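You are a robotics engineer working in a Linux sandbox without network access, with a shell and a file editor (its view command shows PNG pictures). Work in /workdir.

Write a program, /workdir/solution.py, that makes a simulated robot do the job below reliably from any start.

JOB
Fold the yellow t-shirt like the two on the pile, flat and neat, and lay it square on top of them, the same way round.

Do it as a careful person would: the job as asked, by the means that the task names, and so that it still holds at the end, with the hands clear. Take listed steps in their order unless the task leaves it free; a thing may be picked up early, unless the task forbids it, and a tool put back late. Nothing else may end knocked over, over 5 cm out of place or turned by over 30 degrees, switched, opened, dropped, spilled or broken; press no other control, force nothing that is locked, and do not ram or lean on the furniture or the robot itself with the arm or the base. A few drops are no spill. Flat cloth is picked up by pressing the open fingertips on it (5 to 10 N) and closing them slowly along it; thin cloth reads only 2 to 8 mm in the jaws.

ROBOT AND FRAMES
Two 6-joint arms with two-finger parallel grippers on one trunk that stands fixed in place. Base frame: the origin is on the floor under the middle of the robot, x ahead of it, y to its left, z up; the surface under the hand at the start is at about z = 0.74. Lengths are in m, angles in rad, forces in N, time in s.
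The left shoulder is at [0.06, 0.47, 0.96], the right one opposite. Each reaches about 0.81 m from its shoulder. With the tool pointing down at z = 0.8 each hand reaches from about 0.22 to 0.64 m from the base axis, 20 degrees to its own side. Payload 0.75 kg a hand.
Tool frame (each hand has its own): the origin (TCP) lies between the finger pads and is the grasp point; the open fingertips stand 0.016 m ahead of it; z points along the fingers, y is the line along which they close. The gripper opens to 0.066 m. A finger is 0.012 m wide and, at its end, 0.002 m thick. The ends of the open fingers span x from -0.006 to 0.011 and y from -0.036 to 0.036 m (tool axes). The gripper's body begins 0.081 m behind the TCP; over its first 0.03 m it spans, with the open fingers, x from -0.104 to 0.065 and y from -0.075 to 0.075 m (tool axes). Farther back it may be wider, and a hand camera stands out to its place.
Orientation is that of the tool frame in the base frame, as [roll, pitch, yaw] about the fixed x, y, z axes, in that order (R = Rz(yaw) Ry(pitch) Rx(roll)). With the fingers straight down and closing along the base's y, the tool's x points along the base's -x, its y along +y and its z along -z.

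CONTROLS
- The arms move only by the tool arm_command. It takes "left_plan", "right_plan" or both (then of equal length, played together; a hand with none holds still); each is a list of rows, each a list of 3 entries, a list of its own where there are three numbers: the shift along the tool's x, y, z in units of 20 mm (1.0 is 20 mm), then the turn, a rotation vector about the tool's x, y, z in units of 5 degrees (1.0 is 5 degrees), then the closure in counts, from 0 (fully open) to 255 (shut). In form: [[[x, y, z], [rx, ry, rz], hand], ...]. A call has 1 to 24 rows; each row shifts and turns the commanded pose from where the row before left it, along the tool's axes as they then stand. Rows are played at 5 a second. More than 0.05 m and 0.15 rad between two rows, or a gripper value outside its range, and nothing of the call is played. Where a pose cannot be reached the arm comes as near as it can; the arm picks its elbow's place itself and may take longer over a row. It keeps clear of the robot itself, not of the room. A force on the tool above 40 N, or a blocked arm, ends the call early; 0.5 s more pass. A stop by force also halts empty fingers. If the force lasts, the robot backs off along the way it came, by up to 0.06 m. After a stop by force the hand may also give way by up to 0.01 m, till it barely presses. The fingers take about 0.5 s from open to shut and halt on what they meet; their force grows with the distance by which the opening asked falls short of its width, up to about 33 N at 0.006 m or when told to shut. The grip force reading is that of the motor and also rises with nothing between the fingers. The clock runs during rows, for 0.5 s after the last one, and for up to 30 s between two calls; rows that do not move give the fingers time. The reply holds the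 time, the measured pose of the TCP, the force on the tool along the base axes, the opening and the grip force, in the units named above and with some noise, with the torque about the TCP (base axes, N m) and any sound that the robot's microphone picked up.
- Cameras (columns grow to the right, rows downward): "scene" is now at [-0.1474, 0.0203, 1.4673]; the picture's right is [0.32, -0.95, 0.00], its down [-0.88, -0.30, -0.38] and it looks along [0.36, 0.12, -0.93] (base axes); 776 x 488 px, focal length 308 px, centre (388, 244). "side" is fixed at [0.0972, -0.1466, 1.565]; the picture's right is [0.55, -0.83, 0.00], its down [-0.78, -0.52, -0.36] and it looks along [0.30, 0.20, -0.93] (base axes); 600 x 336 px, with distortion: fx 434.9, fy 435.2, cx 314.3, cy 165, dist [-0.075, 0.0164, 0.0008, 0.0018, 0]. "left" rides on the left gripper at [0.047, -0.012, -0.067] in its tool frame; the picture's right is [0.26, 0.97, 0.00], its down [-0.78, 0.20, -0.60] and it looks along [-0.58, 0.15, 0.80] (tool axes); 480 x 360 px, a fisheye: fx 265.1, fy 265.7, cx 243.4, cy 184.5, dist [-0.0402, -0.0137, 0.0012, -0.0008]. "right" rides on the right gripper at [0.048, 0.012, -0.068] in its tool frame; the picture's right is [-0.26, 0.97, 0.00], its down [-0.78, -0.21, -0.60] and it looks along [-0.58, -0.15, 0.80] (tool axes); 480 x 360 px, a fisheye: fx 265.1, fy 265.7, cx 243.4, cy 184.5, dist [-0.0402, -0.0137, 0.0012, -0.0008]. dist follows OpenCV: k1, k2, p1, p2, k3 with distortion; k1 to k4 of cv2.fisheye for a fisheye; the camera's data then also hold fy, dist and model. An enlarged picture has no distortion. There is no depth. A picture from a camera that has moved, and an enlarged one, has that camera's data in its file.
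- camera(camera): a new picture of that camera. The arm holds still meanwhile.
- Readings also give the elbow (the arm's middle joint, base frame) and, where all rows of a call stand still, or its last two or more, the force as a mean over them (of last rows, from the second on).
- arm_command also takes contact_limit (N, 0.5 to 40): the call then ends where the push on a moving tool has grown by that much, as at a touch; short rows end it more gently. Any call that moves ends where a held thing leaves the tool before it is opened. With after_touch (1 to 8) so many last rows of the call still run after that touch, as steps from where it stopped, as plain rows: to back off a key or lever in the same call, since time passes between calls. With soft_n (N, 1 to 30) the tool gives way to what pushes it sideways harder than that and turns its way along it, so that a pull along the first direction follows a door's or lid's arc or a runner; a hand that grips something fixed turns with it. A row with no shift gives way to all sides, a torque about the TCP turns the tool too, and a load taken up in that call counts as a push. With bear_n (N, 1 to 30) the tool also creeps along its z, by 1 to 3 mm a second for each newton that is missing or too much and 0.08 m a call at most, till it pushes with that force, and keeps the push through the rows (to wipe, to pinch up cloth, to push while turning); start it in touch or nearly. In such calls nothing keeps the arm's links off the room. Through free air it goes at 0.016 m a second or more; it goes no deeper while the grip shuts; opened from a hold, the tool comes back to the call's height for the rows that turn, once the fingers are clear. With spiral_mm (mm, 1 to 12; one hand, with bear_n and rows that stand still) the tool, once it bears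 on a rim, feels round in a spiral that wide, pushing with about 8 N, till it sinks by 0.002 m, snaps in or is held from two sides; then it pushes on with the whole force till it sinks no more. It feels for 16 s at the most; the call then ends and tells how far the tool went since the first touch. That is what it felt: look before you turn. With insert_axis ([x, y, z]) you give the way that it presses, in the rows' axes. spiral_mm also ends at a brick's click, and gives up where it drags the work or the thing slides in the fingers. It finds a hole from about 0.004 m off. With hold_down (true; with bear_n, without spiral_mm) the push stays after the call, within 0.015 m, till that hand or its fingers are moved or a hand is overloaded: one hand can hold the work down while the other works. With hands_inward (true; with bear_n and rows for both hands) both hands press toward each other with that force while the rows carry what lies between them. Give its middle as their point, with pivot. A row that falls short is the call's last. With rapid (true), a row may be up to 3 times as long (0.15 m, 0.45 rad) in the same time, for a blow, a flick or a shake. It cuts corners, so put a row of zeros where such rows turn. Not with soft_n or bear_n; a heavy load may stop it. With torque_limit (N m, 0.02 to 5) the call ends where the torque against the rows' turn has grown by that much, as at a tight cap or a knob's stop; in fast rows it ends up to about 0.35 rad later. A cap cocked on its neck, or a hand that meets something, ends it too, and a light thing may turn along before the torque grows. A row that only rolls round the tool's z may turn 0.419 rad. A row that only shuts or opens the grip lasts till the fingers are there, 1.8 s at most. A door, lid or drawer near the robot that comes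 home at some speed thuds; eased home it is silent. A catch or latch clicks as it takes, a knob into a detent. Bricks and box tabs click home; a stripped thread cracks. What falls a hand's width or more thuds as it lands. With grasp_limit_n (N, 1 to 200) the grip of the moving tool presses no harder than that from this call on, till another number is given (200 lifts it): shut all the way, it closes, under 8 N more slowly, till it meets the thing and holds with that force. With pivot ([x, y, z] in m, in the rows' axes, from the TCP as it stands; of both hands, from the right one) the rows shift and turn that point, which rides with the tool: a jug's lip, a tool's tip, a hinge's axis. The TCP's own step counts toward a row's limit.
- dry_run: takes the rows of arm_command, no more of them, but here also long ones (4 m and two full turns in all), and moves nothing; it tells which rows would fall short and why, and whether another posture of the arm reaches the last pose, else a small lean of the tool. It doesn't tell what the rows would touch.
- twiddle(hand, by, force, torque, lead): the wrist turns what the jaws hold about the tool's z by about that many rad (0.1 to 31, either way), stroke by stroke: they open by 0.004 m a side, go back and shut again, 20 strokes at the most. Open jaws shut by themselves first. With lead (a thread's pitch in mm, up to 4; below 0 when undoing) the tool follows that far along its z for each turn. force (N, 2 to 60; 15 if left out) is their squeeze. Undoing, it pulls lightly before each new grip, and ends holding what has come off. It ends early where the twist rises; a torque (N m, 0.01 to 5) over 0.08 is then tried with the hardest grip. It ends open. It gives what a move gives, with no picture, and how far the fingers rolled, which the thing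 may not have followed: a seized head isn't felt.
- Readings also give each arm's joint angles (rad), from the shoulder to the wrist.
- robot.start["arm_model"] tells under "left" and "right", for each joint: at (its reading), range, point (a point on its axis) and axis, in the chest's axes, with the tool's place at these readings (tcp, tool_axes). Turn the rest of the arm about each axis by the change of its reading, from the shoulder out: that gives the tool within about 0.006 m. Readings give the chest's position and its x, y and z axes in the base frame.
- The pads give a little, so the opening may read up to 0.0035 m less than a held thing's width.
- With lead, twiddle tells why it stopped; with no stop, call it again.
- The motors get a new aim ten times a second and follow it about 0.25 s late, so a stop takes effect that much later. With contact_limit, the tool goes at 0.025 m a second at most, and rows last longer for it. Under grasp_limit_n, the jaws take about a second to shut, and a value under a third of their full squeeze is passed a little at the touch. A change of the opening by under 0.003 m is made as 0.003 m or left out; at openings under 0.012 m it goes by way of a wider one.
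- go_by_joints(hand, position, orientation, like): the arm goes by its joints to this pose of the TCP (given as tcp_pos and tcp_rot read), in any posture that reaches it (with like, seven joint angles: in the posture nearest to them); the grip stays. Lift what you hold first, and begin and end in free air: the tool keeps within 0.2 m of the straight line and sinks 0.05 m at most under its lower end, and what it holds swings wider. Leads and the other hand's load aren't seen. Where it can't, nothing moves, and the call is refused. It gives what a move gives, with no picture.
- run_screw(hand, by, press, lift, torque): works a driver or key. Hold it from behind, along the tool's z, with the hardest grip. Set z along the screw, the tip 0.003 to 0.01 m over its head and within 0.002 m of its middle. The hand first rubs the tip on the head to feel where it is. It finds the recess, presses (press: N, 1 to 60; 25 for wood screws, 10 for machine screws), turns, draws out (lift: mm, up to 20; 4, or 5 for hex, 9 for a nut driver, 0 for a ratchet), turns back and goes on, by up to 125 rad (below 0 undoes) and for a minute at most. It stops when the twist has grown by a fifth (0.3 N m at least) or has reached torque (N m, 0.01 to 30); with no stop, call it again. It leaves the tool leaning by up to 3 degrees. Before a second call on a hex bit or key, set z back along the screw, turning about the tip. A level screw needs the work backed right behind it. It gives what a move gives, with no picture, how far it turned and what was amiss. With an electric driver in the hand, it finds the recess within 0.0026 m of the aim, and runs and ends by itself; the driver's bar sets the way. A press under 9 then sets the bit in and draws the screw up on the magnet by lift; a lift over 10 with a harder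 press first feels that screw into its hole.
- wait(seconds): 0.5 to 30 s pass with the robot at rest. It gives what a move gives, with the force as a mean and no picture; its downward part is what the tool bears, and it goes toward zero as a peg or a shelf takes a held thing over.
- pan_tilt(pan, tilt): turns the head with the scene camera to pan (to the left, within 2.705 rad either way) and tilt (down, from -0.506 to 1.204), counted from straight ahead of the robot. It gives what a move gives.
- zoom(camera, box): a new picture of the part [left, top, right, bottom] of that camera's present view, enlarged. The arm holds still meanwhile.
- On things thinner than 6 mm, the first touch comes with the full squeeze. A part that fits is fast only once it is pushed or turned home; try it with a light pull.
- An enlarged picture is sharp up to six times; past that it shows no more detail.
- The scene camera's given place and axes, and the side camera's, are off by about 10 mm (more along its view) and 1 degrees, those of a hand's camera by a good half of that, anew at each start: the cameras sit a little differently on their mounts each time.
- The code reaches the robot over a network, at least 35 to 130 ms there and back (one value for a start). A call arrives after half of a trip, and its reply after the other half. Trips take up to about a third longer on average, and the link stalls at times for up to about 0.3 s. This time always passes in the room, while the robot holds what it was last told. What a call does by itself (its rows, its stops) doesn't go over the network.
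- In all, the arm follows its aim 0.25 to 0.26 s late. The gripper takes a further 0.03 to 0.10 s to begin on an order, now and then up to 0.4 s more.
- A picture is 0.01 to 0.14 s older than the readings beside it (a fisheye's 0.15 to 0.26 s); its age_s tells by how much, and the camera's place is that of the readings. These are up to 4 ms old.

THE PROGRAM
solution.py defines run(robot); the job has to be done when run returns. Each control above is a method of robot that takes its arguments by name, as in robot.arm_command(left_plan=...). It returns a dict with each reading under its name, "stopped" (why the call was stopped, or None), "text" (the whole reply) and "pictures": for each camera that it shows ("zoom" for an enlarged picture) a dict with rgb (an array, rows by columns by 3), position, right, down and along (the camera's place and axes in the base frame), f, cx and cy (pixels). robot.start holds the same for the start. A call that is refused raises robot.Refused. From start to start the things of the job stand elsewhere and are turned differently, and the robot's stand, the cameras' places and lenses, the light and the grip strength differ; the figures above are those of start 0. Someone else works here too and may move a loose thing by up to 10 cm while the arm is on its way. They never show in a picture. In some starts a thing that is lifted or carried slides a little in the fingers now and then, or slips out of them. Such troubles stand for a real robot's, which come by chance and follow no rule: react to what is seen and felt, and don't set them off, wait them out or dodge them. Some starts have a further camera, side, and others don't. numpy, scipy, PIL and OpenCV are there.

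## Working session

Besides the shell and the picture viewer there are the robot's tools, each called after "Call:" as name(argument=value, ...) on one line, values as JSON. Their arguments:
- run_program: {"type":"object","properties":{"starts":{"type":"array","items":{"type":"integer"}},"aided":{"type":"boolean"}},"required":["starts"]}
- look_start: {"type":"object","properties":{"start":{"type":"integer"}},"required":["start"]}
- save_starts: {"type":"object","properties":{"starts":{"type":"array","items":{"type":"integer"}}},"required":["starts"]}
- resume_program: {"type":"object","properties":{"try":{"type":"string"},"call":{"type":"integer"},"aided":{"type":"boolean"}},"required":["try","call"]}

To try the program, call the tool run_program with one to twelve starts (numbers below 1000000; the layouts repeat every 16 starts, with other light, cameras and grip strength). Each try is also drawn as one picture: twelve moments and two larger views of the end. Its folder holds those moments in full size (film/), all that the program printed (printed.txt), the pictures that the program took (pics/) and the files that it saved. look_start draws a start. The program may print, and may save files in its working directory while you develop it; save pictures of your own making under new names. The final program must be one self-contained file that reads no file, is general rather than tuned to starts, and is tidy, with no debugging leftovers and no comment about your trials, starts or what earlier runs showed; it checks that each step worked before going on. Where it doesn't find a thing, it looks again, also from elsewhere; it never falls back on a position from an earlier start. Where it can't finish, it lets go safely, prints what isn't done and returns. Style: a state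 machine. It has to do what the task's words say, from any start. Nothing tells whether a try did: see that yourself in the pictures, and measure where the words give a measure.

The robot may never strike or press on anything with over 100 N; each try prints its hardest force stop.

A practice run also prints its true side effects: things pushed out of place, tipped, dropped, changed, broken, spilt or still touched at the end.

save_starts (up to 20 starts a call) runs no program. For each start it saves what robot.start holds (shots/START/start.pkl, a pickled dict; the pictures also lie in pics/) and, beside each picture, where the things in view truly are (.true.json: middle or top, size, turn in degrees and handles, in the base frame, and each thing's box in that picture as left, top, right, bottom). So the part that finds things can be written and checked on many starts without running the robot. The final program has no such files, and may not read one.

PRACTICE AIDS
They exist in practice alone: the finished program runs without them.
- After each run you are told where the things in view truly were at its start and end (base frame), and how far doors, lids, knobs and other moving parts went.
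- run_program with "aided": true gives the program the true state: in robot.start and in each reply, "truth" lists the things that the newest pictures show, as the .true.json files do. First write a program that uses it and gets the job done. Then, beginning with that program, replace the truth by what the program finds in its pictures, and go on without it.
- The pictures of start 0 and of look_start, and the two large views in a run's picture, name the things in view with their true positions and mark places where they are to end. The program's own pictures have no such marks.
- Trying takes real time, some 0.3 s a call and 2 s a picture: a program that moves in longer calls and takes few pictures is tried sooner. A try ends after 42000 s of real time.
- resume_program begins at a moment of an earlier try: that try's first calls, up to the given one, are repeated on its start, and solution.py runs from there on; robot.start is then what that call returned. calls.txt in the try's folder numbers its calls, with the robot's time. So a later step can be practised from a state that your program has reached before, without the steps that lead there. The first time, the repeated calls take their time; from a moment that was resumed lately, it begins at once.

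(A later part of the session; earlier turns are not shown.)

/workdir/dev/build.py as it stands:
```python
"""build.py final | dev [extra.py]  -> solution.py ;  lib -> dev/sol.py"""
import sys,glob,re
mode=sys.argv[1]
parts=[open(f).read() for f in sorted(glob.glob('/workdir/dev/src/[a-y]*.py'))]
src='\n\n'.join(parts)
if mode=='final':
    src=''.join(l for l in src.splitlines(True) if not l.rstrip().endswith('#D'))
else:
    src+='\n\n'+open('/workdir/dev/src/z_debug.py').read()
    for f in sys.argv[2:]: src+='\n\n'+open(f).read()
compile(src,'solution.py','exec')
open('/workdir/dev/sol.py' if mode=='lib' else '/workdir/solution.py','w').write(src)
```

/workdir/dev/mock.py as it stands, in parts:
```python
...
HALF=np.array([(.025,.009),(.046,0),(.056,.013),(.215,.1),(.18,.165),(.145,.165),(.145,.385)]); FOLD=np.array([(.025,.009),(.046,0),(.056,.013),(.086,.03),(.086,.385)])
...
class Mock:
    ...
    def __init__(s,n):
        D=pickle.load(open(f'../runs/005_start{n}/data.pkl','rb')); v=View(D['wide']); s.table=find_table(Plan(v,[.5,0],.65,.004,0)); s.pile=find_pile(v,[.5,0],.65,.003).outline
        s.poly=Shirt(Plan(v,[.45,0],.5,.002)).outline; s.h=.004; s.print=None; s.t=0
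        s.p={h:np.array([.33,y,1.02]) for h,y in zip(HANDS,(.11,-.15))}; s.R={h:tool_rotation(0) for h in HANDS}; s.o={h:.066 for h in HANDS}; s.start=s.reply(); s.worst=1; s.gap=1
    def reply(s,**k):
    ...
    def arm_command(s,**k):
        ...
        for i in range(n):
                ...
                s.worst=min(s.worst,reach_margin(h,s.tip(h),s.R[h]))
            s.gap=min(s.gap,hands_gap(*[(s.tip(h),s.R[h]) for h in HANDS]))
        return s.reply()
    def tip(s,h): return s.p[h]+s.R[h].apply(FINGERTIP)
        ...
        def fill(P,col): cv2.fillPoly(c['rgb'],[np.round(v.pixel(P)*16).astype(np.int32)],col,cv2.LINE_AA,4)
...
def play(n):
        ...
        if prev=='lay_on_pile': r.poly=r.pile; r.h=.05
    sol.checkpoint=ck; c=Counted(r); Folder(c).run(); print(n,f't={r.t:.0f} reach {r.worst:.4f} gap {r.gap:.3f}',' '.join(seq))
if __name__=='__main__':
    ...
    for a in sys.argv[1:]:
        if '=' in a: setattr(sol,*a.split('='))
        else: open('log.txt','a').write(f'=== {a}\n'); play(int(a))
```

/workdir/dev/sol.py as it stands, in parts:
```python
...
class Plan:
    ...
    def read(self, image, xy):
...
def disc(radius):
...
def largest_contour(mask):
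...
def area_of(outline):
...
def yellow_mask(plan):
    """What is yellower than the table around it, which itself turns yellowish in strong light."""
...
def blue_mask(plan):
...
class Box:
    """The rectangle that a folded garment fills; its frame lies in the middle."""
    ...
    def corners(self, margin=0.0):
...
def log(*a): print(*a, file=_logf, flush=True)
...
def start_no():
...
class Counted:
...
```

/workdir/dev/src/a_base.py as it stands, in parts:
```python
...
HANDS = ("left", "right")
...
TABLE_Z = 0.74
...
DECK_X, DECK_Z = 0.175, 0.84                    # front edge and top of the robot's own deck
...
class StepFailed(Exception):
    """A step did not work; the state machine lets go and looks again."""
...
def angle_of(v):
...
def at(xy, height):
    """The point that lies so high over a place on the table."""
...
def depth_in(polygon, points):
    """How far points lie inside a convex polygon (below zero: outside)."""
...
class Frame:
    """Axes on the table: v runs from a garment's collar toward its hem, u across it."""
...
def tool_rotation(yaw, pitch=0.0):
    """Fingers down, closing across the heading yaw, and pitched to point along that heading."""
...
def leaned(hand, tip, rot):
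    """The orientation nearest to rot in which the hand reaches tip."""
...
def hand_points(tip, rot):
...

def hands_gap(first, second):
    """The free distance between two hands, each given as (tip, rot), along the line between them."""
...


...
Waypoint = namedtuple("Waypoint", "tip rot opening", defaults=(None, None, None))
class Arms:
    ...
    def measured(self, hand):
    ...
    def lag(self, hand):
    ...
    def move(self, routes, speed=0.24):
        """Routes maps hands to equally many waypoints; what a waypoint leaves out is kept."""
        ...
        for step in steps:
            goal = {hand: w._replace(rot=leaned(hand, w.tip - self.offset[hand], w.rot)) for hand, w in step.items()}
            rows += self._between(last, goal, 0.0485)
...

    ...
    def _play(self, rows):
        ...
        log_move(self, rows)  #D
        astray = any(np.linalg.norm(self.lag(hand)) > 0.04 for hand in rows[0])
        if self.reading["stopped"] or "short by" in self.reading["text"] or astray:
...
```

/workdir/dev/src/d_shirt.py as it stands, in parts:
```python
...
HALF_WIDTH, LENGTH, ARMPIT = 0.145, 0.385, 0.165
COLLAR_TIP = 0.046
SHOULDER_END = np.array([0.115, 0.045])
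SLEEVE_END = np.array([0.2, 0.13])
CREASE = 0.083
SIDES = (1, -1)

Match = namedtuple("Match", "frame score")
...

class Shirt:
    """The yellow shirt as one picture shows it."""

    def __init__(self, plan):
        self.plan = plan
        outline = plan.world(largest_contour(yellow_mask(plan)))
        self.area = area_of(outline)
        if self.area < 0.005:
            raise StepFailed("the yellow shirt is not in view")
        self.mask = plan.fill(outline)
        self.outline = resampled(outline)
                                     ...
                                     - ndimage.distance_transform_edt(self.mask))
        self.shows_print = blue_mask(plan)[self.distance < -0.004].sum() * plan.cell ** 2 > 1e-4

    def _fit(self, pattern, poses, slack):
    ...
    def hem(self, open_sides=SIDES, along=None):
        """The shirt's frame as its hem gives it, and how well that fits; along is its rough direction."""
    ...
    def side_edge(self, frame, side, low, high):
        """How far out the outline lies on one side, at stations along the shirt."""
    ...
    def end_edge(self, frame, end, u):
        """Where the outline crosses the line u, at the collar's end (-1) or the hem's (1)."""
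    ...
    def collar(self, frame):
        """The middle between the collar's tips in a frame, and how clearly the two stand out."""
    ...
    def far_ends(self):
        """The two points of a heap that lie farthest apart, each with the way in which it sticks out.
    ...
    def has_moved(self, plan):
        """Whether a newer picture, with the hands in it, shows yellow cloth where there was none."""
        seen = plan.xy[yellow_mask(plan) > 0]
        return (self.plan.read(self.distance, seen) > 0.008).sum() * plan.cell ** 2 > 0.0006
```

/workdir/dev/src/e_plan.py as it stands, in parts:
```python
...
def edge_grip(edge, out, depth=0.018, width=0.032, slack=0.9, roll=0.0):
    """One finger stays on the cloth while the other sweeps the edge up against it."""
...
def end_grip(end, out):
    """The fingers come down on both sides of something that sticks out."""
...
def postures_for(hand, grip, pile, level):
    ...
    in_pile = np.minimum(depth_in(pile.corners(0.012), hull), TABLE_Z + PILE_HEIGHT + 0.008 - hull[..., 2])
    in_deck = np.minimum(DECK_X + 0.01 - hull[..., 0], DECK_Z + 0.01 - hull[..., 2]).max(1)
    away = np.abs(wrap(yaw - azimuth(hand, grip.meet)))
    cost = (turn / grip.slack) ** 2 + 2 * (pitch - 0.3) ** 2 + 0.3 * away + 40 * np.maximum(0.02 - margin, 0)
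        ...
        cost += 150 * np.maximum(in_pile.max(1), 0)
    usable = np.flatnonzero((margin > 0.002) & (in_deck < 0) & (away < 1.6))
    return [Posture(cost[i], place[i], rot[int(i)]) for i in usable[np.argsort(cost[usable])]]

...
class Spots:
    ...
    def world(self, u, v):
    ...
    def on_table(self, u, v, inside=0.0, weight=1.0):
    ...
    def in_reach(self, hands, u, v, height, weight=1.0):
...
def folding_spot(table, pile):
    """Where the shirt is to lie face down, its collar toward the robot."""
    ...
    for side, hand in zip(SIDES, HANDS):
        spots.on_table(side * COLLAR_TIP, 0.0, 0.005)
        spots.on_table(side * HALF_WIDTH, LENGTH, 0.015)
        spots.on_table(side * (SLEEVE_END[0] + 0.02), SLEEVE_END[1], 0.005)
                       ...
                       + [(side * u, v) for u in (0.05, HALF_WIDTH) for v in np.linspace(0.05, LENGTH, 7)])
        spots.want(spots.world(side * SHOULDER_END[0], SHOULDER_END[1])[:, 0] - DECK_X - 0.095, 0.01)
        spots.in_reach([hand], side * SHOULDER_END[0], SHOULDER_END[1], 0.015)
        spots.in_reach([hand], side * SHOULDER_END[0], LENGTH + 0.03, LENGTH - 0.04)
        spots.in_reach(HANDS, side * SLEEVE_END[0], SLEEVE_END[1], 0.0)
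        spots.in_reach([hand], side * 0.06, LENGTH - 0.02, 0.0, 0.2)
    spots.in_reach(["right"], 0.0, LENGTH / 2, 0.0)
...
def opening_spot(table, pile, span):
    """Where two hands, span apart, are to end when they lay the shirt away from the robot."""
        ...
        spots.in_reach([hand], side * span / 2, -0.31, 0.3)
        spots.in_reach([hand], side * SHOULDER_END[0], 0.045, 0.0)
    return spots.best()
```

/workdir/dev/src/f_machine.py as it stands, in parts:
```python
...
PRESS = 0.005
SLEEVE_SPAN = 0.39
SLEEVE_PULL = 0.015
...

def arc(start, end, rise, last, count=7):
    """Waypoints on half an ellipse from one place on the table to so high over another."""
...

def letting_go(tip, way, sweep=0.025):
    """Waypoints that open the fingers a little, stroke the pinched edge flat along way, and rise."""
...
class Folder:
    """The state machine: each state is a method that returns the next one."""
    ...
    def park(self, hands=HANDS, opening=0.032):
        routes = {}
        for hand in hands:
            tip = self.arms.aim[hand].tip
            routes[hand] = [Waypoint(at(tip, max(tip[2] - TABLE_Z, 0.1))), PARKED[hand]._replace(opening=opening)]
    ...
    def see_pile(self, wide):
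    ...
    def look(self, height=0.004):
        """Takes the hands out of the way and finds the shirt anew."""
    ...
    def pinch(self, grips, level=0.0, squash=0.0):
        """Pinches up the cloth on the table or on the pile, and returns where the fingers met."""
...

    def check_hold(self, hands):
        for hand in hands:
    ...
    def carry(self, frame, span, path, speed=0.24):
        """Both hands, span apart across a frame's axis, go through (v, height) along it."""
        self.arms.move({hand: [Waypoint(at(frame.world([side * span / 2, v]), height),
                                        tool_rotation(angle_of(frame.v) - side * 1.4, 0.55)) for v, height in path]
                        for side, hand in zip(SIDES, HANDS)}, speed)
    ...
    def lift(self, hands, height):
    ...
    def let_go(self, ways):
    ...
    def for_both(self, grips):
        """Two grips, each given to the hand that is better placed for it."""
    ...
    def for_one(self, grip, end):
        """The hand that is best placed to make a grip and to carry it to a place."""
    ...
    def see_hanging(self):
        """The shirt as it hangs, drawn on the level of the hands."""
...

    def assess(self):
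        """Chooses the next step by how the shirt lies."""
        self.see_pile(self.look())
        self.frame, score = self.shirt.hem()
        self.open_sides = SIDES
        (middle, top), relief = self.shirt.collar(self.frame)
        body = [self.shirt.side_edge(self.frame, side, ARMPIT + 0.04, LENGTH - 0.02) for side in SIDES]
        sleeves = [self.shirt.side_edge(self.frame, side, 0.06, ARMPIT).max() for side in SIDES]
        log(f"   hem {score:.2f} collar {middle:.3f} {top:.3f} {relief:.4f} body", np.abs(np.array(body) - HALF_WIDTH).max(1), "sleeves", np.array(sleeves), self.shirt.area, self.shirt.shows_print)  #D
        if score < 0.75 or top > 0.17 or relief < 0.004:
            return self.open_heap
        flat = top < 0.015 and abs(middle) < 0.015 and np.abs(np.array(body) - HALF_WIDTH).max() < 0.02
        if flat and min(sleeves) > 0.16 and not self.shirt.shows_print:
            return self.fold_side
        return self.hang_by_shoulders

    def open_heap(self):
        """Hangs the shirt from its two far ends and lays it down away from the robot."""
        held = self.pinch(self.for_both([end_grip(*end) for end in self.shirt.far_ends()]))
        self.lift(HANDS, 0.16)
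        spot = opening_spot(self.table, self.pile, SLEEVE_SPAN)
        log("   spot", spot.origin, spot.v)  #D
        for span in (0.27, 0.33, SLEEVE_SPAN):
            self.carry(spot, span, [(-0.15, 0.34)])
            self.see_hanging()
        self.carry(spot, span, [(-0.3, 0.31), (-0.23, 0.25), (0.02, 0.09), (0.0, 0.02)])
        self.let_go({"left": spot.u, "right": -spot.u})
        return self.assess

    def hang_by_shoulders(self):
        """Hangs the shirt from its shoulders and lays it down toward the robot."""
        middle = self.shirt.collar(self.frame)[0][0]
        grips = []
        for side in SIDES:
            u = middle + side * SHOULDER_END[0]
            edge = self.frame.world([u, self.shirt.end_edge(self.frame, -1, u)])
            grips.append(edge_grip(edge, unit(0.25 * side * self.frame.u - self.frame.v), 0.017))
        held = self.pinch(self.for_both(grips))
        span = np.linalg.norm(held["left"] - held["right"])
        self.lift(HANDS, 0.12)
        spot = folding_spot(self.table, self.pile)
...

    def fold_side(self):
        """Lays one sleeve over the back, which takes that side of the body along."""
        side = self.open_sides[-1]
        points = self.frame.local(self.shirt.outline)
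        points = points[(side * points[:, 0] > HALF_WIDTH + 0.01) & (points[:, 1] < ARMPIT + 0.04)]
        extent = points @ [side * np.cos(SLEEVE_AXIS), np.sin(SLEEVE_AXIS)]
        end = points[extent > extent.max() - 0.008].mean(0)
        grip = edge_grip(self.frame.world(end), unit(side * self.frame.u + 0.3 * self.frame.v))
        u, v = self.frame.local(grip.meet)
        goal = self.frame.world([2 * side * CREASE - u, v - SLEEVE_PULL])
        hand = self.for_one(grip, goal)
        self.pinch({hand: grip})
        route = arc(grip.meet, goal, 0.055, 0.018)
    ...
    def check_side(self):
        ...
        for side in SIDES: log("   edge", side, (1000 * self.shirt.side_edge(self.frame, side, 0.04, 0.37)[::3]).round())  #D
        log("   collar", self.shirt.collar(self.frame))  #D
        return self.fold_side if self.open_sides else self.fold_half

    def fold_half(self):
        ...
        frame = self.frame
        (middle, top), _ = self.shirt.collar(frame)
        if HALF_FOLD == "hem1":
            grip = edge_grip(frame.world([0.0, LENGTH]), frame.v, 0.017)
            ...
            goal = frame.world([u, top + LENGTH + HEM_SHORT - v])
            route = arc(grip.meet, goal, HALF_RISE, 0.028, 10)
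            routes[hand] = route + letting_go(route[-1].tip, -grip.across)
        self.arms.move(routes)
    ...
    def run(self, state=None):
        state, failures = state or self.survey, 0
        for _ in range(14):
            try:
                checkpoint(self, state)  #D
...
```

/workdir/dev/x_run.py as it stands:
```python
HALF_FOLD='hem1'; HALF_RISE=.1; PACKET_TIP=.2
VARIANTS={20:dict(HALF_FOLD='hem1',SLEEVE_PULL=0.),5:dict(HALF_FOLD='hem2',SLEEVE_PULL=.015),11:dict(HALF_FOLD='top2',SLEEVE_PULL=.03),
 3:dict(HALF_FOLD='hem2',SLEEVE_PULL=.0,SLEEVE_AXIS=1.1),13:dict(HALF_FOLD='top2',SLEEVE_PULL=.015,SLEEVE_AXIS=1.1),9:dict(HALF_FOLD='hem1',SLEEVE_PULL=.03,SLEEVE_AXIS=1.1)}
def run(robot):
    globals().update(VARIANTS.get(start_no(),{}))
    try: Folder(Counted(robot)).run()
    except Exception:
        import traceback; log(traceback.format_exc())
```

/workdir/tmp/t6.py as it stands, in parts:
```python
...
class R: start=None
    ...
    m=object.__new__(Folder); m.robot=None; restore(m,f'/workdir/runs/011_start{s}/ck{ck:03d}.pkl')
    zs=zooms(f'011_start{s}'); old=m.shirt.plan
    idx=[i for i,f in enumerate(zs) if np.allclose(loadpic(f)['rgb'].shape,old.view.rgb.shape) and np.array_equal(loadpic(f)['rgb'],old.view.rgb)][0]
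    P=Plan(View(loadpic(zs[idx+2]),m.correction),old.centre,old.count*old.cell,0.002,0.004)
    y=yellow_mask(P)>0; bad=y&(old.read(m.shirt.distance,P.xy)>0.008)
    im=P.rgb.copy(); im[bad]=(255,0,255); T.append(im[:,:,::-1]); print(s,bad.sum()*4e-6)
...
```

```bash
cd /workdir; python3 - <<'E'
import re
def sub(f,a,b,cnt=1):
    p='/workdir/dev/src/'+f; s=open(p).read(); assert a in s,(f,a); open(p,'w').write(s.replace(a,b,cnt))
sub('d_shirt.py','''        outline = plan.world(largest_contour(yellow_mask(plan)))
        self.area = area_of(outline)
        if self.area < 0.005:
            raise StepFailed("the yellow shirt is not in view")
''','''        yellow = yellow_mask(plan)
        outline = plan.world(largest_contour(yellow))
        if area_of(outline) < 0.005:
            raise StepFailed("the yellow shirt is not in view")
        motif = find_print(plan, outline)
        self.shows_print = motif.sum() * plan.cell ** 2 > 1e-4
        near = cv2.dilate(motif, disc(0.02 / plan.cell))
        outline = plan.world(largest_contour(
            yellow | near & cv2.morphologyEx(yellow | motif, cv2.MORPH_CLOSE, disc(0.02 / plan.cell))))
        self.area = area_of(outline)
''')
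sub('d_shirt.py','''        self.shows_print = blue_mask(plan)[self.distance < -0.004].sum() * plan.cell ** 2 > 1e-4
''','')
sub('d_shirt.py','''class Shirt:''','''def find_print(plan, outline):
    """The blue of the print on the shirt's chest: blue patches that lie within the yellow outline's hull."""
    hull = plan.fill(cv2.convexHull(outline.astype(np.float32))[:, 0])
    inner = cv2.erode(hull.astype(np.uint8), disc(0.006 / plan.cell))
    labels, count = ndimage.label(blue_mask(plan))
    shares = ndimage.mean(inner, labels, np.arange(1, count + 1)) if count else []
    return np.isin(labels, np.flatnonzero(np.asarray(shares) > 0.5) + 1).astype(np.uint8)


class Shirt:''')
sub('d_shirt.py','''        seen = plan.xy[yellow_mask(plan) > 0]
''','''        lit = plan.rgb[..., 1] > 0.45 * np.median(self.plan.rgb[self.mask, 1])
        seen = plan.xy[(yellow_mask(plan) > 0) & lit]
''')
sub('a_base.py','> 0.04 for hand in rows[0])','> 0.05 for hand in rows[0])')
sub('e_plan.py','''        spots.on_table(side * COLLAR_TIP, 0.0, 0.005)
''','''        spots.on_table(side * SHOULDER_END[0], SHOULDER_END[1], 0.01)
        spots.on_table(side * COLLAR_TIP, 0.0, 0.0, 0.1)
''')
sub('e_plan.py','''        spots.in_reach([hand], side * SHOULDER_END[0], SHOULDER_END[1], 0.015)
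        spots.in_reach([hand], side * SHOULDER_END[0], LENGTH + 0.03, LENGTH - 0.04)
''','''        spots.in_reach([hand], side * HEM_GRIP, LENGTH - 0.01, 0.015)
''')
sub('e_plan.py','''spots.in_reach([hand], side * 0.06, LENGTH - 0.02, 0.0, 0.2)''','''spots.in_reach([hand], side * 0.06, LENGTH, 0.0, 0.5)''')
sub('e_plan.py','''        spots.in_reach([hand], side * SHOULDER_END[0], 0.045, 0.0)
''','')
sub('d_shirt.py','CREASE = 0.083\n','CREASE = 0.083\nHEM_GRIP = 0.13\n')
s=open('/workdir/dev/src/f_machine.py').read()
def rep(a,b):
    global s
    assert a in s,a; s=s.replace(a,b,1)
def between(a,b,new):
    global s
    i=s.index(a); j=s.index(b,i); s=s[:i]+new+s[j:]
between('def arc(','def letting_go','''def arc(start, end, rise, last, count=7, turning=None):
    """Waypoints on half an ellipse from one place on the table to so high over another.

    With turning, the hand goes from the first of two orientations to the second on the way.
    """
    route = []
    for angle in np.linspace(0, np.pi, count + 1)[1:]:
        share = (1 - np.cos(angle)) / 2
        rot = turning and turning[0] * Rotation.from_rotvec((turning[0].inv() * turning[1]).as_rotvec() * min(1.4 * share, 1))
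        route.append(Waypoint(at(start + (end - start) * share, rise * np.sin(angle) + 0.008 + (last - 0.008) * share), rot))
    return route


''')
between('        routes = {}\n        for hand, grip in grips.items():\n            place, meet','    def check_hold','''        down, up = {}, {}
        for hand, grip in grips.items():
            place, meet = (xy - 0.7 * self.arms.lag(hand)[:2] for xy in (chosen[hand].place, grip.meet))
            low = level + squash - PRESS
            down[hand] = [Waypoint(at(place, low + rise)) for rise in (0.02, 0.009, 0.002, 0.0)]
            down[hand] += [Waypoint(at(place + (meet - place) * share, low + 0.0005 + 0.0015 * share), None,
                                    grip.width * (1 - share)) for share in (1 / 3, 2 / 3, 1.0)]
            up[hand] = [Waypoint(at(meet, low + rise), None, 0.0) for rise in (0.004, 0.009, 0.018)]
        try:
            self.arms.move({hand: down[hand] + up[hand] for hand in grips})
        except StepFailed:
            self.arms.move({hand: [Waypoint(None, None, 0.0), up[hand][-1]] for hand in grips})
        self.check_hold(grips)
        return {hand: grip.meet for hand, grip in grips.items()}

''')
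rep('side * 1.4, 0.55)) for v, height in path]','side * 1.4, 0.35)) for v, height in path]')
between('    def assess(self):','    def fold_side','''    def assess(self):
        """Chooses the next step by how the shirt lies."""
        self.see_pile(self.look())
        self.frame, score = self.shirt.hem()
        self.open_sides = SIDES
        top = self.shirt.end_edge(self.frame, -1, 0.0)
        body = np.abs(np.array([self.shirt.side_edge(self.frame, side, ARMPIT + 0.06, LENGTH - 0.02) for side in SIDES]) - HALF_WIDTH).max()
        sleeves = [self.shirt.side_edge(self.frame, side, 0.06, ARMPIT + 0.03).max() for side in SIDES]
        log(f"   hem {score:.2f} top {top:.3f} body {body:.3f} sleeves", np.array(sleeves), f"area {self.shirt.area:.3f} print", self.shirt.shows_print, "frame", self.frame.origin, self.frame.v)  #D
        if score < 0.72:
            return self.open_heap
        if top < 0.035 and body < 0.025 and min(sleeves) > 0.15 and not self.shirt.shows_print:
            return self.fold_side
        return self.hang_by_hem

    def open_heap(self):
        """Hangs the shirt from its two far ends and lays it down away from the robot."""
        self.pinch(self.for_both([end_grip(*end) for end in self.shirt.far_ends()]))
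        self.lift(HANDS, 0.16)
        spot = opening_spot(self.table, self.pile, SLEEVE_SPAN)
        log("   spot", spot.origin, spot.v)  #D
        for span in np.linspace(0.27, SLEEVE_SPAN, 4):
            self.carry(spot, span, [(-0.15, 0.34)])
            reached = np.linalg.norm(self.arms.measured("left").tip - self.arms.measured("right").tip)
            if reached < span - 0.035:
                span = reached + 0.015
                break
        self.carry(spot, span, [(-0.3, 0.31), (-0.23, 0.25), (0.02, 0.09), (0.0, 0.02)])
        self.let_go({"left": spot.u, "right": -spot.u})
        return self.assess

    def hang_by_hem(self):
        """Hangs the shirt from the corners of its hem and lays it down away from the robot."""
        frame = self.frame
        held = self.pinch(self.for_both([edge_grip(frame.world([side * HEM_GRIP, LENGTH]), frame.v, 0.016) for side in SIDES]))
        span = np.linalg.norm(held["left"] - held["right"]) + 0.004
        self.lift(HANDS, 0.1)
        spot = folding_spot(self.table, self.pile)
        log("   spot", spot.origin, spot.v, span)  #D
        self.carry(spot, span, [(0.06, 0.3), (0.08, 0.43)])
        log("   print", self.see_hanging().shows_print)  #D
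        end = LENGTH - 0.014
        self.carry(spot, span, [(-0.02, 0.41), (-0.02, 0.385), (0.035, 0.335), (end - 0.03, 0.04), (end, 0.015)])
        self.let_go({hand: spot.v for hand in HANDS})
        return self.assess

''')
rep('''        side = self.open_sides[-1]
''','''        side = self.open_sides[-1]
        if HEM_FIRST:
            grip = edge_grip(self.frame.world([side * HALF_WIDTH, LENGTH - 0.02]), side * self.frame.u, 0.016)
            goal = self.frame.world([side * (2 * CREASE - HALF_WIDTH + 0.016), LENGTH - 0.03])
            hand = self.for_one(grip, goal)
            self.pinch({hand: grip})
            route = arc(grip.meet, goal, 0.025, 0.016, 5)
            self.arms.move({hand: route + letting_go(route[-1].tip, -side * self.frame.u)})
            self.look()
''')
rep('''            route = arc(grip.meet, goal, HALF_RISE, 0.028, 10)
''','''            upright = tool_rotation(angle_of(frame.v) + (-1.45 if hand == "left" else 1.45), 0.6 if len(grips) > 1 else 0.2)
            route = arc(grip.meet, goal, HALF_RISE, 0.028, 10, HALF_FOLD != "top2" and (self.arms.aim[hand].rot, upright) or None)
''')
rep('''        (middle, top), _ = self.shirt.collar(frame)
        if HALF''','''        top = self.shirt.end_edge(frame, -1, 0.0) - 0.009
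        if HALF''')
rep('''        log("   collar", self.shirt.collar(self.frame))  #D
''','''        log("   top", self.shirt.end_edge(self.frame, -1, 0.0))  #D
''')
rep('''        for _ in range(14):
''','''        for _ in range(16):
''')
open('/workdir/dev/src/f_machine.py','w').write(s)
open('/workdir/dev/x_run.py','w').write('''HALF_FOLD='hem1'; HALF_RISE=.1; PACKET_TIP=.2; HEM_FIRST=False
VARIANTS={20:dict(HALF_FOLD='hem2',SLEEVE_PULL=.015),5:dict(HALF_FOLD='hem1',SLEEVE_PULL=.03),11:dict(HALF_FOLD='top2',SLEEVE_PULL=.015,HEM_FIRST=True),
 3:dict(HALF_FOLD='hem2',SLEEVE_PULL=.0,HEM_FIRST=True),13:dict(HALF_FOLD='top2',SLEEVE_PULL=.045),9:dict(HALF_FOLD='hem1',SLEEVE_PULL=.0,HEM_FIRST=True)}
_open=Folder.open_heap
def open_heap(m):
    m.opened=getattr(m,'opened',0)+1
    return _open(m) if m.opened<3 else None
Folder.open_heap=open_heap
def run(robot):
    globals().update(VARIANTS.get(start_no(),{}))
    try: Folder(Counted(robot)).run()
    except Exception:
        import traceback; log(traceback.format_exc())
''')
m=open('/workdir/dev/mock.py').read()
m=m.replace("hang_by_shoulders","hang_by_hem").replace("s.worst=1; s.gap=1","s.worst=1; s.gap=1; s.hit={}")
m=m.replace("            s.gap=min(s.gap,","""                H=hand_points(s.tip(h),s.R[h]); box=Box(s.pile,[1,0]).corners()
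                for name,d in(('deck',np.minimum(DECK_X-H[:,0],DECK_Z-H[:,2]).max()),('table',(TABLE_Z-H[:,2]).max()),('pile',np.minimum(depth_in(box,H),TABLE_Z+.045-H[:,2]).max())):
                    if d>0: s.hit[name,s.state,h]=round(max(s.hit.get((name,s.state,h),0),d),3)
            s.gap=min(s.gap,""")
m=m.replace("' '.join(seq))","' '.join(x[:6] for x in seq),r.hit, np.round(getattr(r,'f',Frame([0,0],[1,0])).origin,2),np.round(getattr(r,'f',Frame([0,0],[1,0])).v,2))")
m=m.replace("if '=' in a: setattr(sol,*a.split('='))","if '=' in a: k,v=a.split('='); setattr(sol,k,eval(v) if v[0] in 'TF0123456789.' else v)")
open('/workdir/dev/mock.py','w').write(m)
E
python3 dev/build.py lib dev/x_run.py; python3 tmp/t6.py; : > tmp/log.txt; for v in "HALF_FOLD=hem2 HEM_FIRST=True" "HALF_FOLD=hem1" "HALF_FOLD=top2"; do (python3 dev/mock.py $v 4 5 11 3 13 9 1 2 7 8 > "tmp/m_${v:10:4}.txt" 2>&1 &) ; done; sleep 150; cat tmp/m_*.txt | cut -c1-330; nproc
```

```text
Traceback (most recent call last):
  File "/workdir/dev/mock.py", line 63, in <module>
    else: open('log.txt','a').write(f'=== {a}\n'); play(int(a))
                                                   ~~~~^^^^^^^^
  File "/workdir/dev/mock.py", line 46, in play
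    r=Mock(n); r.state=None; seq=[]
  File "/workdir/dev/mock.py", line 12, in __init__
    D=pickle.load(open(f'../runs/005_start{n}/data.pkl','rb')); v=View(D['wide']); s.table=find_table(Plan(v,[.5,0],.65,.004,0)); s.pile=find_pile(v,[.5,0],.65,.003).outline
                  ~~~~^^^^^^^^^^^^^^^^^^^^^^^^^^^^^^^^^^^^^^^
FileNotFoundError: [Errno 2] No such file or directory: '../runs/005_start4/data.pkl'
Traceback (most recent call last):
  File "/workdir/dev/mock.py", line 63, in <module>
    else: open('log.txt','a').write(f'=== {a}\n'); play(int(a))
                                                   ~~~~^^^^^^^^
  File "/workdir/dev/mock.py", line 46, in play
    r=Mock(n); r.state=None; seq=[]
  File "/workdir/dev/mock.py", line 12, in __init__
    D=pickle.load(open(f'../runs/005_start{n}/data.pkl','rb')); v=View(D['wide']); s.table=find_table(Plan(v,[.5,0],.65,.004,0)); s.pile=find_pile(v,[.5,0],.65,.003).outline
                  ~~~~^^^^^^^^^^^^^^^^^^^^^^^^^^^^^^^^^^^^^^^
FileNotFoundError: [Errno 2] No such file or directory: '../runs/005_start4/data.pkl'
Traceback (most recent call last):
  File "/workdir/dev/mock.py", line 63, in <module>
    else: open('log.txt','a').write(f'=== {a}\n'); play(int(a))
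                                                   ~~~~^^^^^^^^
  File "/workdir/dev/mock.py", line 46, in play
    r=Mock(n); r.state=None; seq=[]
  File "/workdir/dev/mock.py", line 12, in __init__
    D=pickle.load(open(f'../runs/005_start{n}/data.pkl','rb')); v=View(D['wide']); s.table=find_table(Plan(v,[.5,0],.65,.004,0)); s.pile=find_pile(v,[.5,0],.65,.003).outline
                  ~~~~^^^^^^^^^^^^^^^^^^^^^^^^^^^^^^^^^^^^^^^
FileNotFoundError: [Errno 2] No such file or directory: '../runs/005_start4/data.pkl'
2Traceback (most recent call last):
  File "/workdir/tmp/t6.py", line 6, in <module>
    m=object.__new__(Folder); m.robot=None; restore(m,f'/workdir/runs/011_start{s}/ck{ck:03d}.pkl')
                                            ~~~~~~~^^^^^^^^^^^^^^^^^^^^^^^^^^^^^^^^^^^^^^^^^^^^^^^^
  File "/workdir/dev/sol.py", line 1096, in restore
    return getattr(m, m.state_name)
AttributeError: 'Folder' object has no attribute 'hang_by_shoulders'
```

```bash
cd /workdir; ls runs | grep 005; sed -i 's/    return getattr(m, m.state_name)/    return getattr(m, m.state_name, None)/' dev/src/z_debug.py; python3 dev/build.py lib dev/x_run.py
sed -i 's/m.shirt.plan$/m.shirt.plan/; s/    y=yellow_mask(P)>0;/    m.shirt=Shirt(old); print(m.shirt.has_moved(P),m.shirt.shows_print,m.shirt.area); y=(yellow_mask(P)>0)\&(P.rgb[...,1]>.45*np.median(old.rgb[m.shirt.mask,1]));/' tmp/t6.py; python3 tmp/t6.py
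time python3 dev/mock.py HALF_FOLD=hem2 HEM_FIRST=True 5 11 3 13 9 1 2 7 8 | cut -c1-330
```

```text
005_start0
005_start1
005_start10
005_start11
005_start13
005_start14
005_start15
005_start2
005_start3
005_start5
005_start7
005_start8
False True 0.09584765387518646
5 0.0
False True 0.09841797083057852
9 0.0
False True 0.0901476541179193
13 0.0
False True 0.09687343600697
3 0.0
5 t=126 reach 0.0000 gap 0.034 survey assess open_h assess hang_b assess fold_s check_ fold_s check_ fold_h check_ lay_on check_ {('deck', 'fold_half', 'right'): np.float64(0.012), ('deck', 'fold_half', 'left'): np.float64(0.001)} [0.24 0.06] [ 1.   -0.09]
11 t=127 reach 0.0000 gap 0.015 survey assess open_h assess hang_b assess fold_s check_ fold_s check_ fold_h check_ lay_on check_ {('deck', 'fold_half', 'right'): np.float64(0.012), ('deck', 'fold_half', 'left'): np.float64(0.001)} [0.24 0.08] [ 1.   -0.09]
3 t=126 reach 0.0001 gap 0.024 survey assess open_h assess hang_b assess fold_s check_ fold_s check_ fold_h check_ lay_on check_ {('deck', 'fold_half', 'right'): np.float64(0.009), ('deck', 'fold_half', 'left'): np.float64(0.009)} [0.24 0.03] [1. 0.]
13 t=129 reach 0.0001 gap 0.016 survey assess open_h assess hang_b assess fold_s check_ fold_s check_ fold_h check_ lay_on check_ {('deck', 'fold_half', 'right'): np.float64(0.012)} [0.25 0.1 ] [ 0.98 -0.17]Traceback (most recent call last):
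  File "/workdir/dev/mock.py", line 63, in <module>
    else: open('log.txt','a').write(f'=== {a}\n'); play(int(a))
                                                   ~~~~^^^^^^^^
  File "/workdir/dev/mock.py", line 46, in play
    r=Mock(n); r.state=None; seq=[]
  File "/workdir/dev/mock.py", line 12, in __init__
    D=pickle.load(open(f'../runs/005_start{n}/data.pkl','rb')); v=View(D['wide']); s.table=find_table(Plan(v,[.5,0],.65,.004,0)); s.pile=find_pile(v,[.5,0],.65,.003).outline
                  ~~~~^^^^^^^^^^^^^^^^^^^^^^^^^^^^^^^^^^^^^^^
FileNotFoundError: [Errno 2] No such file or directory: '../runs/005_start9/data.pkl'

real	0m10.577s
user	0m14.778s
sys	0m0.432s
```

```bash
cd /workdir; python3 - <<'E'
def sub(f,a,b,cnt=1):
    p='/workdir/dev/src/'+f; s=open(p).read(); assert a in s,(f,a); open(p,'w').write(s.replace(a,b,cnt))
sub('a_base.py','''def hands_gap(''','''def depth_in_deck(points):
    return np.minimum(DECK_X + 0.008 - points[..., 0], DECK_Z + 0.008 - points[..., 2]).max(-1)


def off_deck(tip, rot):
    """The orientation nearest to rot in which the hand leans clear of the robot's deck."""
    for lean in np.arange(0, 0.7, 0.03):
        option = Rotation.from_rotvec([0, lean, 0]) * rot
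        if depth_in_deck(hand_points(tip, option)) < 0:
            return option
    raise StepFailed("a hand would touch the robot's deck")


def hands_gap(''')
sub('a_base.py','''leaned(hand, w.tip - self.offset[hand], w.rot)) for hand, w in step.items()}''','''leaned(hand, w.tip - self.offset[hand], off_deck(w.tip, w.rot)))
                    for hand, w in step.items()}''')
sub('e_plan.py','''    in_deck = np.minimum(DECK_X + 0.01 - hull[..., 0], DECK_Z + 0.01 - hull[..., 2]).max(1)
''','')
sub('e_plan.py','(in_deck < 0)','(depth_in_deck(hull) < 0)')
sub('e_plan.py','''spots.world(side * SHOULDER_END[0], SHOULDER_END[1])[:, 0] - DECK_X - 0.095, 0.01)''','''spots.world(side * CREASE, 0.0)[:, 0] - DECK_X - 0.06, 0.02)''')
E
python3 dev/build.py lib dev/x_run.py
for v in "HALF_FOLD=hem2 HEM_FIRST=True" HALF_FOLD=hem1 HALF_FOLD=top2; do echo $v; python3 dev/mock.py $v 0 5 11 3 13 1 2 7 8 14 15 | sed 's/survey assess open_h assess hang_b assess fold_s check_ fold_s check_//' | cut -c1-250; done
```

```text
HALF_FOLD=hem2 HEM_FIRST=True
0 t=128 reach 0.0000 gap 0.015  fold_h check_ lay_on check_ {} [0.27 0.12] [ 0.97 -0.26]
5 t=126 reach 0.0003 gap 0.034  fold_h check_ lay_on check_ {} [0.26 0.06] [ 1.   -0.09]
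11 t=127 reach 0.0000 gap 0.015  fold_h check_ lay_on check_ {} [0.27 0.09] [ 0.98 -0.17]
3 t=126 reach 0.0002 gap 0.024  fold_h check_ lay_on check_ {} [0.26 0.05] [ 1.   -0.09]
13 t=129 reach 0.0001 gap 0.016  fold_h check_ lay_on check_ {} [0.26 0.1 ] [ 0.98 -0.17]
1 t=127 reach 0.0000 gap 0.026  fold_h check_ lay_on check_ {} [0.26 0.  ] [1. 0.]
2 t=51 reach 0.0002 gap 0.067 survey assess open_h assess hang_b assess fold_s recove assess fold_s recove assess fold_s {('pile', 'hang_by_hem', 'right'): np.float64(0.013)} [0.28 0.1 ] [ 1.   -0.09]
7 t=128 reach 0.0000 gap 0.021  fold_h check_ lay_on check_ {} [ 0.26 -0.05] [1.   0.09]
8 t=129 reach 0.0000 gap 0.023  fold_h check_ lay_on check_ {} [0.27 0.22] [ 0.91 -0.42]
14 t=127 reach 0.0001 gap 0.020  fold_h check_ lay_on check_ {('pile', 'open_heap', 'right'): np.float64(0.012)} [0.26 0.1 ] [ 0.98 -0.17]
15 t=75 reach 0.0000 gap 0.014 survey assess open_h assess hang_b assess fold_s recove assess fold_s recove assess fold_s {('pile', 'fold_side', 'right'): np.float64(0.005)} [0.27 0.19] [ 0.94 -0.34]
HALF_FOLD=hem1
0 t=74 reach 0.0004 gap 0.015  fold_h recove assess hang_b recove assess {} [0.27 0.12] [ 0.97 -0.26]
5 t=102 reach 0.0004 gap 0.043  fold_h check_ lay_on check_ {} [0.26 0.06] [ 1.   -0.09]
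11 t=73 reach 0.0000 gap 0.015  fold_h recove assess hang_b recove assess {} [0.27 0.09] [ 0.98 -0.17]
3 t=102 reach 0.0000 gap 0.024  fold_h check_ lay_on check_ {} [0.26 0.05] [ 1.   -0.09]
13 t=104 reach 0.0001 gap 0.016  fold_h check_ lay_on check_ {} [0.26 0.1 ] [ 0.98 -0.17]
1 t=100 reach 0.0003 gap 0.022  fold_h recove assess hang_b assess fold_s {} [0.26 0.  ] [1. 0.]
2 t=106 reach 0.0002 gap 0.067  fold_h check_ lay_on check_ {('pile', 'hang_by_hem', 'right'): np.float64(0.013)} [0.28 0.1 ] [ 1.   -0.09]
7 t=104 reach 0.0000 gap 0.021  fold_h check_ lay_on check_ {} [ 0.26 -0.05] [1.   0.09]
8 t=102 reach 0.0000 gap 0.055  fold_h check_ lay_on check_ {} [0.27 0.22] [ 0.91 -0.42]
14 t=102 reach 0.0003 gap 0.020  fold_h check_ lay_on check_ {('pile', 'open_heap', 'right'): np.float64(0.012)} [0.26 0.1 ] [ 0.98 -0.17]
15 t=102 reach 0.0000 gap 0.014  fold_h check_ lay_on check_ {} [0.27 0.19] [ 0.94 -0.34]
HALF_FOLD=top2
0 t=103 reach 0.0001 gap 0.010  fold_h check_ lay_on check_ {} [0.27 0.12] [ 0.97 -0.26]
5 t=101 reach 0.0003 gap 0.015  fold_h check_ lay_on check_ {} [0.26 0.06] [ 1.   -0.09]
11 t=103 reach 0.0000 gap 0.015  fold_h check_ lay_on check_ {} [0.27 0.09] [ 0.98 -0.17]
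3 t=101 reach 0.0001 gap 0.015  fold_h check_ lay_on check_ {} [0.26 0.05] [ 1.   -0.09]
13 t=104 reach 0.0001 gap 0.010  fold_h check_ lay_on check_ {} [0.26 0.1 ] [ 0.98 -0.17]
1 t=101 reach 0.0001 gap 0.015  fold_h check_ lay_on check_ {} [0.26 0.  ] [1. 0.]
2 t=85 reach 0.0002 gap 0.015  fold_h recove assess hang_b recove assess {('pile', 'hang_by_hem', 'right'): np.float64(0.013)} [0.28 0.1 ] [ 1.   -0.09]
7 t=103 reach 0.0000 gap 0.014  fold_h check_ lay_on check_ {} [ 0.26 -0.05] [1.   0.09]
8 t=103 reach 0.0000 gap 0.007  fold_h check_ lay_on check_ {} [0.27 0.22] [ 0.91 -0.42]
14 t=102 reach 0.0000 gap 0.010  fold_h check_ lay_on check_ {('pile', 'open_heap', 'right'): np.float64(0.012)} [0.26 0.1 ] [ 0.98 -0.17]
15 t=102 reach 0.0000 gap 0.011  fold_h check_ lay_on check_ {} [0.27 0.19] [ 0.94 -0.34]
```

```bash
cd /workdir; python3 dev/build.py dev dev/x_run.py
```

```text
(no output)
```

Call:
run_program(starts=[20,5,11,3,13,9], aided=true)

```text
start 20: the program ran to its end; ended at 68 s after 45 calls; force stops 0; side effects: child tee is still touched; picture: runs/012_start20/film.png
truly, at the start (base frame, m): yellow t-shirt middle [0.391, -0.001, 0.763], its own corners (two of the hem, then the upper outer ends) [[0.3, -0.007, 0.742], [0.36, -0.076, 0.755], [0.432, -0.097, 0.752], [0.372, 0.105, 0.741]], the middle of its top edge [0.491, -0.052, 0.755], 24% lying open; folded blue t-shirt middle [0.399, -0.245, 0.77], turned -92.0 degrees; folded red t-shirt middle [0.404, -0.24, 0.75], turned -95.0 degrees
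truly, at the end (base frame, m): yellow t-shirt middle [0.617, 0.016, 0.747], its own corners (two of the hem, then the upper outer ends) [[0.45, 0.175, 0.741], [0.429, -0.124, 0.742], [0.689, -0.203, 0.742], [0.675, 0.225, 0.753]], the middle of its top edge [0.743, 0.004, 0.742], 80% lying open; folded red t-shirt middle [0.404, -0.24, 0.75], turned -95.0 degrees; folded blue t-shirt middle [0.399, -0.245, 0.77], turned -92.0 degrees

start 5: the program ran to its end; ended at 119 s after 74 calls; force stops 0; side effects: none; picture: runs/012_start5/film.png
truly, at the start (base frame, m): yellow t-shirt middle [0.442, 0.005, 0.763], its own corners (two of the hem, then the upper outer ends) [[0.364, -0.043, 0.742], [0.45, -0.075, 0.755], [0.523, -0.06, 0.751], [0.375, 0.089, 0.741]], the middle of its top edge [0.554, 0.009, 0.755], 24% lying open; folded blue t-shirt middle [0.397, -0.277, 0.77], turned -92.0 degrees; folded red t-shirt middle [0.403, -0.272, 0.75], turned -94.0 degrees
truly, at the end (base frame, m): yellow t-shirt middle [0.527, -0.034, 0.753], its own corners (two of the hem, then the upper outer ends) [[0.534, 0.19, 0.76], [0.457, -0.003, 0.753], [0.517, -0.166, 0.775], [0.4, 0.007, 0.744]], the middle of its top edge [0.532, -0.188, 0.741], 36% lying open; folded blue t-shirt middle [0.397, -0.277, 0.77], turned -92.0 degrees; folded red t-shirt middle [0.403, -0.272, 0.75], turned -94.0 degrees

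start 11: the program ran to its end; ended at 70 s after 39 calls; force stops 0; side effects: none; picture: runs/012_start11/film.png
truly, at the start (base frame, m): yellow t-shirt middle [0.419, 0.001, 0.763], its own corners (two of the hem, then the upper outer ends) [[0.33, 0.018, 0.742], [0.371, -0.064, 0.755], [0.435, -0.102, 0.752], [0.428, 0.108, 0.741]], the middle of its top edge [0.504, -0.073, 0.755], 24% lying open; folded blue t-shirt middle [0.34, -0.284, 0.77], turned -104.0 degrees; folded red t-shirt middle [0.344, -0.281, 0.75], turned -106.0 degrees
truly, at the end (base frame, m): yellow t-shirt middle [0.63, -0.007, 0.747], its own corners (two of the hem, then the upper outer ends) [[0.669, 0.21, 0.75], [0.589, 0.053, 0.757], [0.699, -0.229, 0.752], [0.445, 0.089, 0.749]], the middle of its top edge [0.536, -0.13, 0.742], 64% lying open; folded blue t-shirt middle [0.34, -0.284, 0.77], turned -104.0 degrees; folded red t-shirt middle [0.344, -0.281, 0.75], turned -106.0 degrees

start 3: the program ran to its end; ended at 125 s after 80 calls; force stops 0; side effects: none; picture: runs/012_start3/film.png
truly, at the start (base frame, m): yellow t-shirt middle [0.335, 0.007, 0.763], its own corners (two of the hem, then the upper outer ends) [[0.244, 0.0, 0.742], [0.305, -0.068, 0.755], [0.377, -0.089, 0.752], [0.315, 0.112, 0.741]], the middle of its top edge [0.436, -0.042, 0.755], 24% lying open; folded blue t-shirt middle [0.345, -0.295, 0.77], turned -80.0 degrees; folded red t-shirt middle [0.35, -0.286, 0.75], turned -83.0 degrees
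truly, at the end (base frame, m): yellow t-shirt middle [0.449, 0.051, 0.746], its own corners (two of the hem, then the upper outer ends) [[0.65, 0.163, 0.751], [0.608, 0.021, 0.752], [0.377, -0.014, 0.765], [0.358, 0.242, 0.751]], the middle of its top edge [0.269, 0.027, 0.742], 73% lying open; folded blue t-shirt middle [0.345, -0.295, 0.77], turned -80.0 degrees; folded red t-shirt middle [0.35, -0.286, 0.75], turned -83.0 degrees

start 13: the program ran to its end; ended at 58 s after 38 calls; force stops 0; side effects: none; picture: runs/012_start13/film.png
truly, at the start (base frame, m): yellow t-shirt middle [0.327, 0.021, 0.763], its own corners (two of the hem, then the upper outer ends) [[0.236, 0.013, 0.742], [0.298, -0.055, 0.755], [0.37, -0.074, 0.752], [0.305, 0.126, 0.741]], the middle of its top edge [0.429, -0.027, 0.755], 24% lying open; folded blue t-shirt middle [0.348, -0.272, 0.77], turned -72.0 degrees; folded red t-shirt middle [0.351, -0.261, 0.75], turned -75.0 degrees
truly, at the end (base frame, m): yellow t-shirt middle [0.687, -0.018, 0.752], its own corners (two of the hem, then the upper outer ends) [[0.662, -0.045, 0.747], [0.712, -0.196, 0.746], [0.529, -0.072, 0.749], [0.7, 0.166, 0.742]], the middle of its top edge [0.647, 0.118, 0.742], 44% lying open; folded blue t-shirt middle [0.348, -0.272, 0.77], turned -72.0 degrees; folded red t-shirt middle [0.351, -0.261, 0.75], turned -75.0 degrees

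start 9: the program ran to its end; ended at 131 s after 82 calls; force stops 0; side effects: none; picture: runs/012_start9/film.png
truly, at the start (base frame, m): yellow t-shirt middle [0.379, -0.071, 0.763], its own corners (two of the hem, then the upper outer ends) [[0.293, -0.102, 0.742], [0.37, -0.151, 0.755], [0.445, -0.151, 0.752], [0.331, 0.025, 0.741]], the middle of its top edge [0.489, -0.091, 0.755], 24% lying open; folded blue t-shirt middle [0.375, -0.293, 0.77], turned -79.0 degrees; folded red t-shirt middle [0.379, -0.283, 0.75], turned -81.0 degrees
truly, at the end (base frame, m): yellow t-shirt middle [0.435, 0.039, 0.751], its own corners (two of the hem, then the upper outer ends) [[0.488, 0.046, 0.746], [0.518, -0.018, 0.748], [0.384, 0.071, 0.759], [0.355, 0.012, 0.757]], the middle of its top edge [0.267, 0.048, 0.742], 42% lying open; folded blue t-shirt middle [0.375, -0.293, 0.77], turned -79.0 degrees; folded red t-shirt middle [0.379, -0.283, 0.75], turned -81.0 degrees
```

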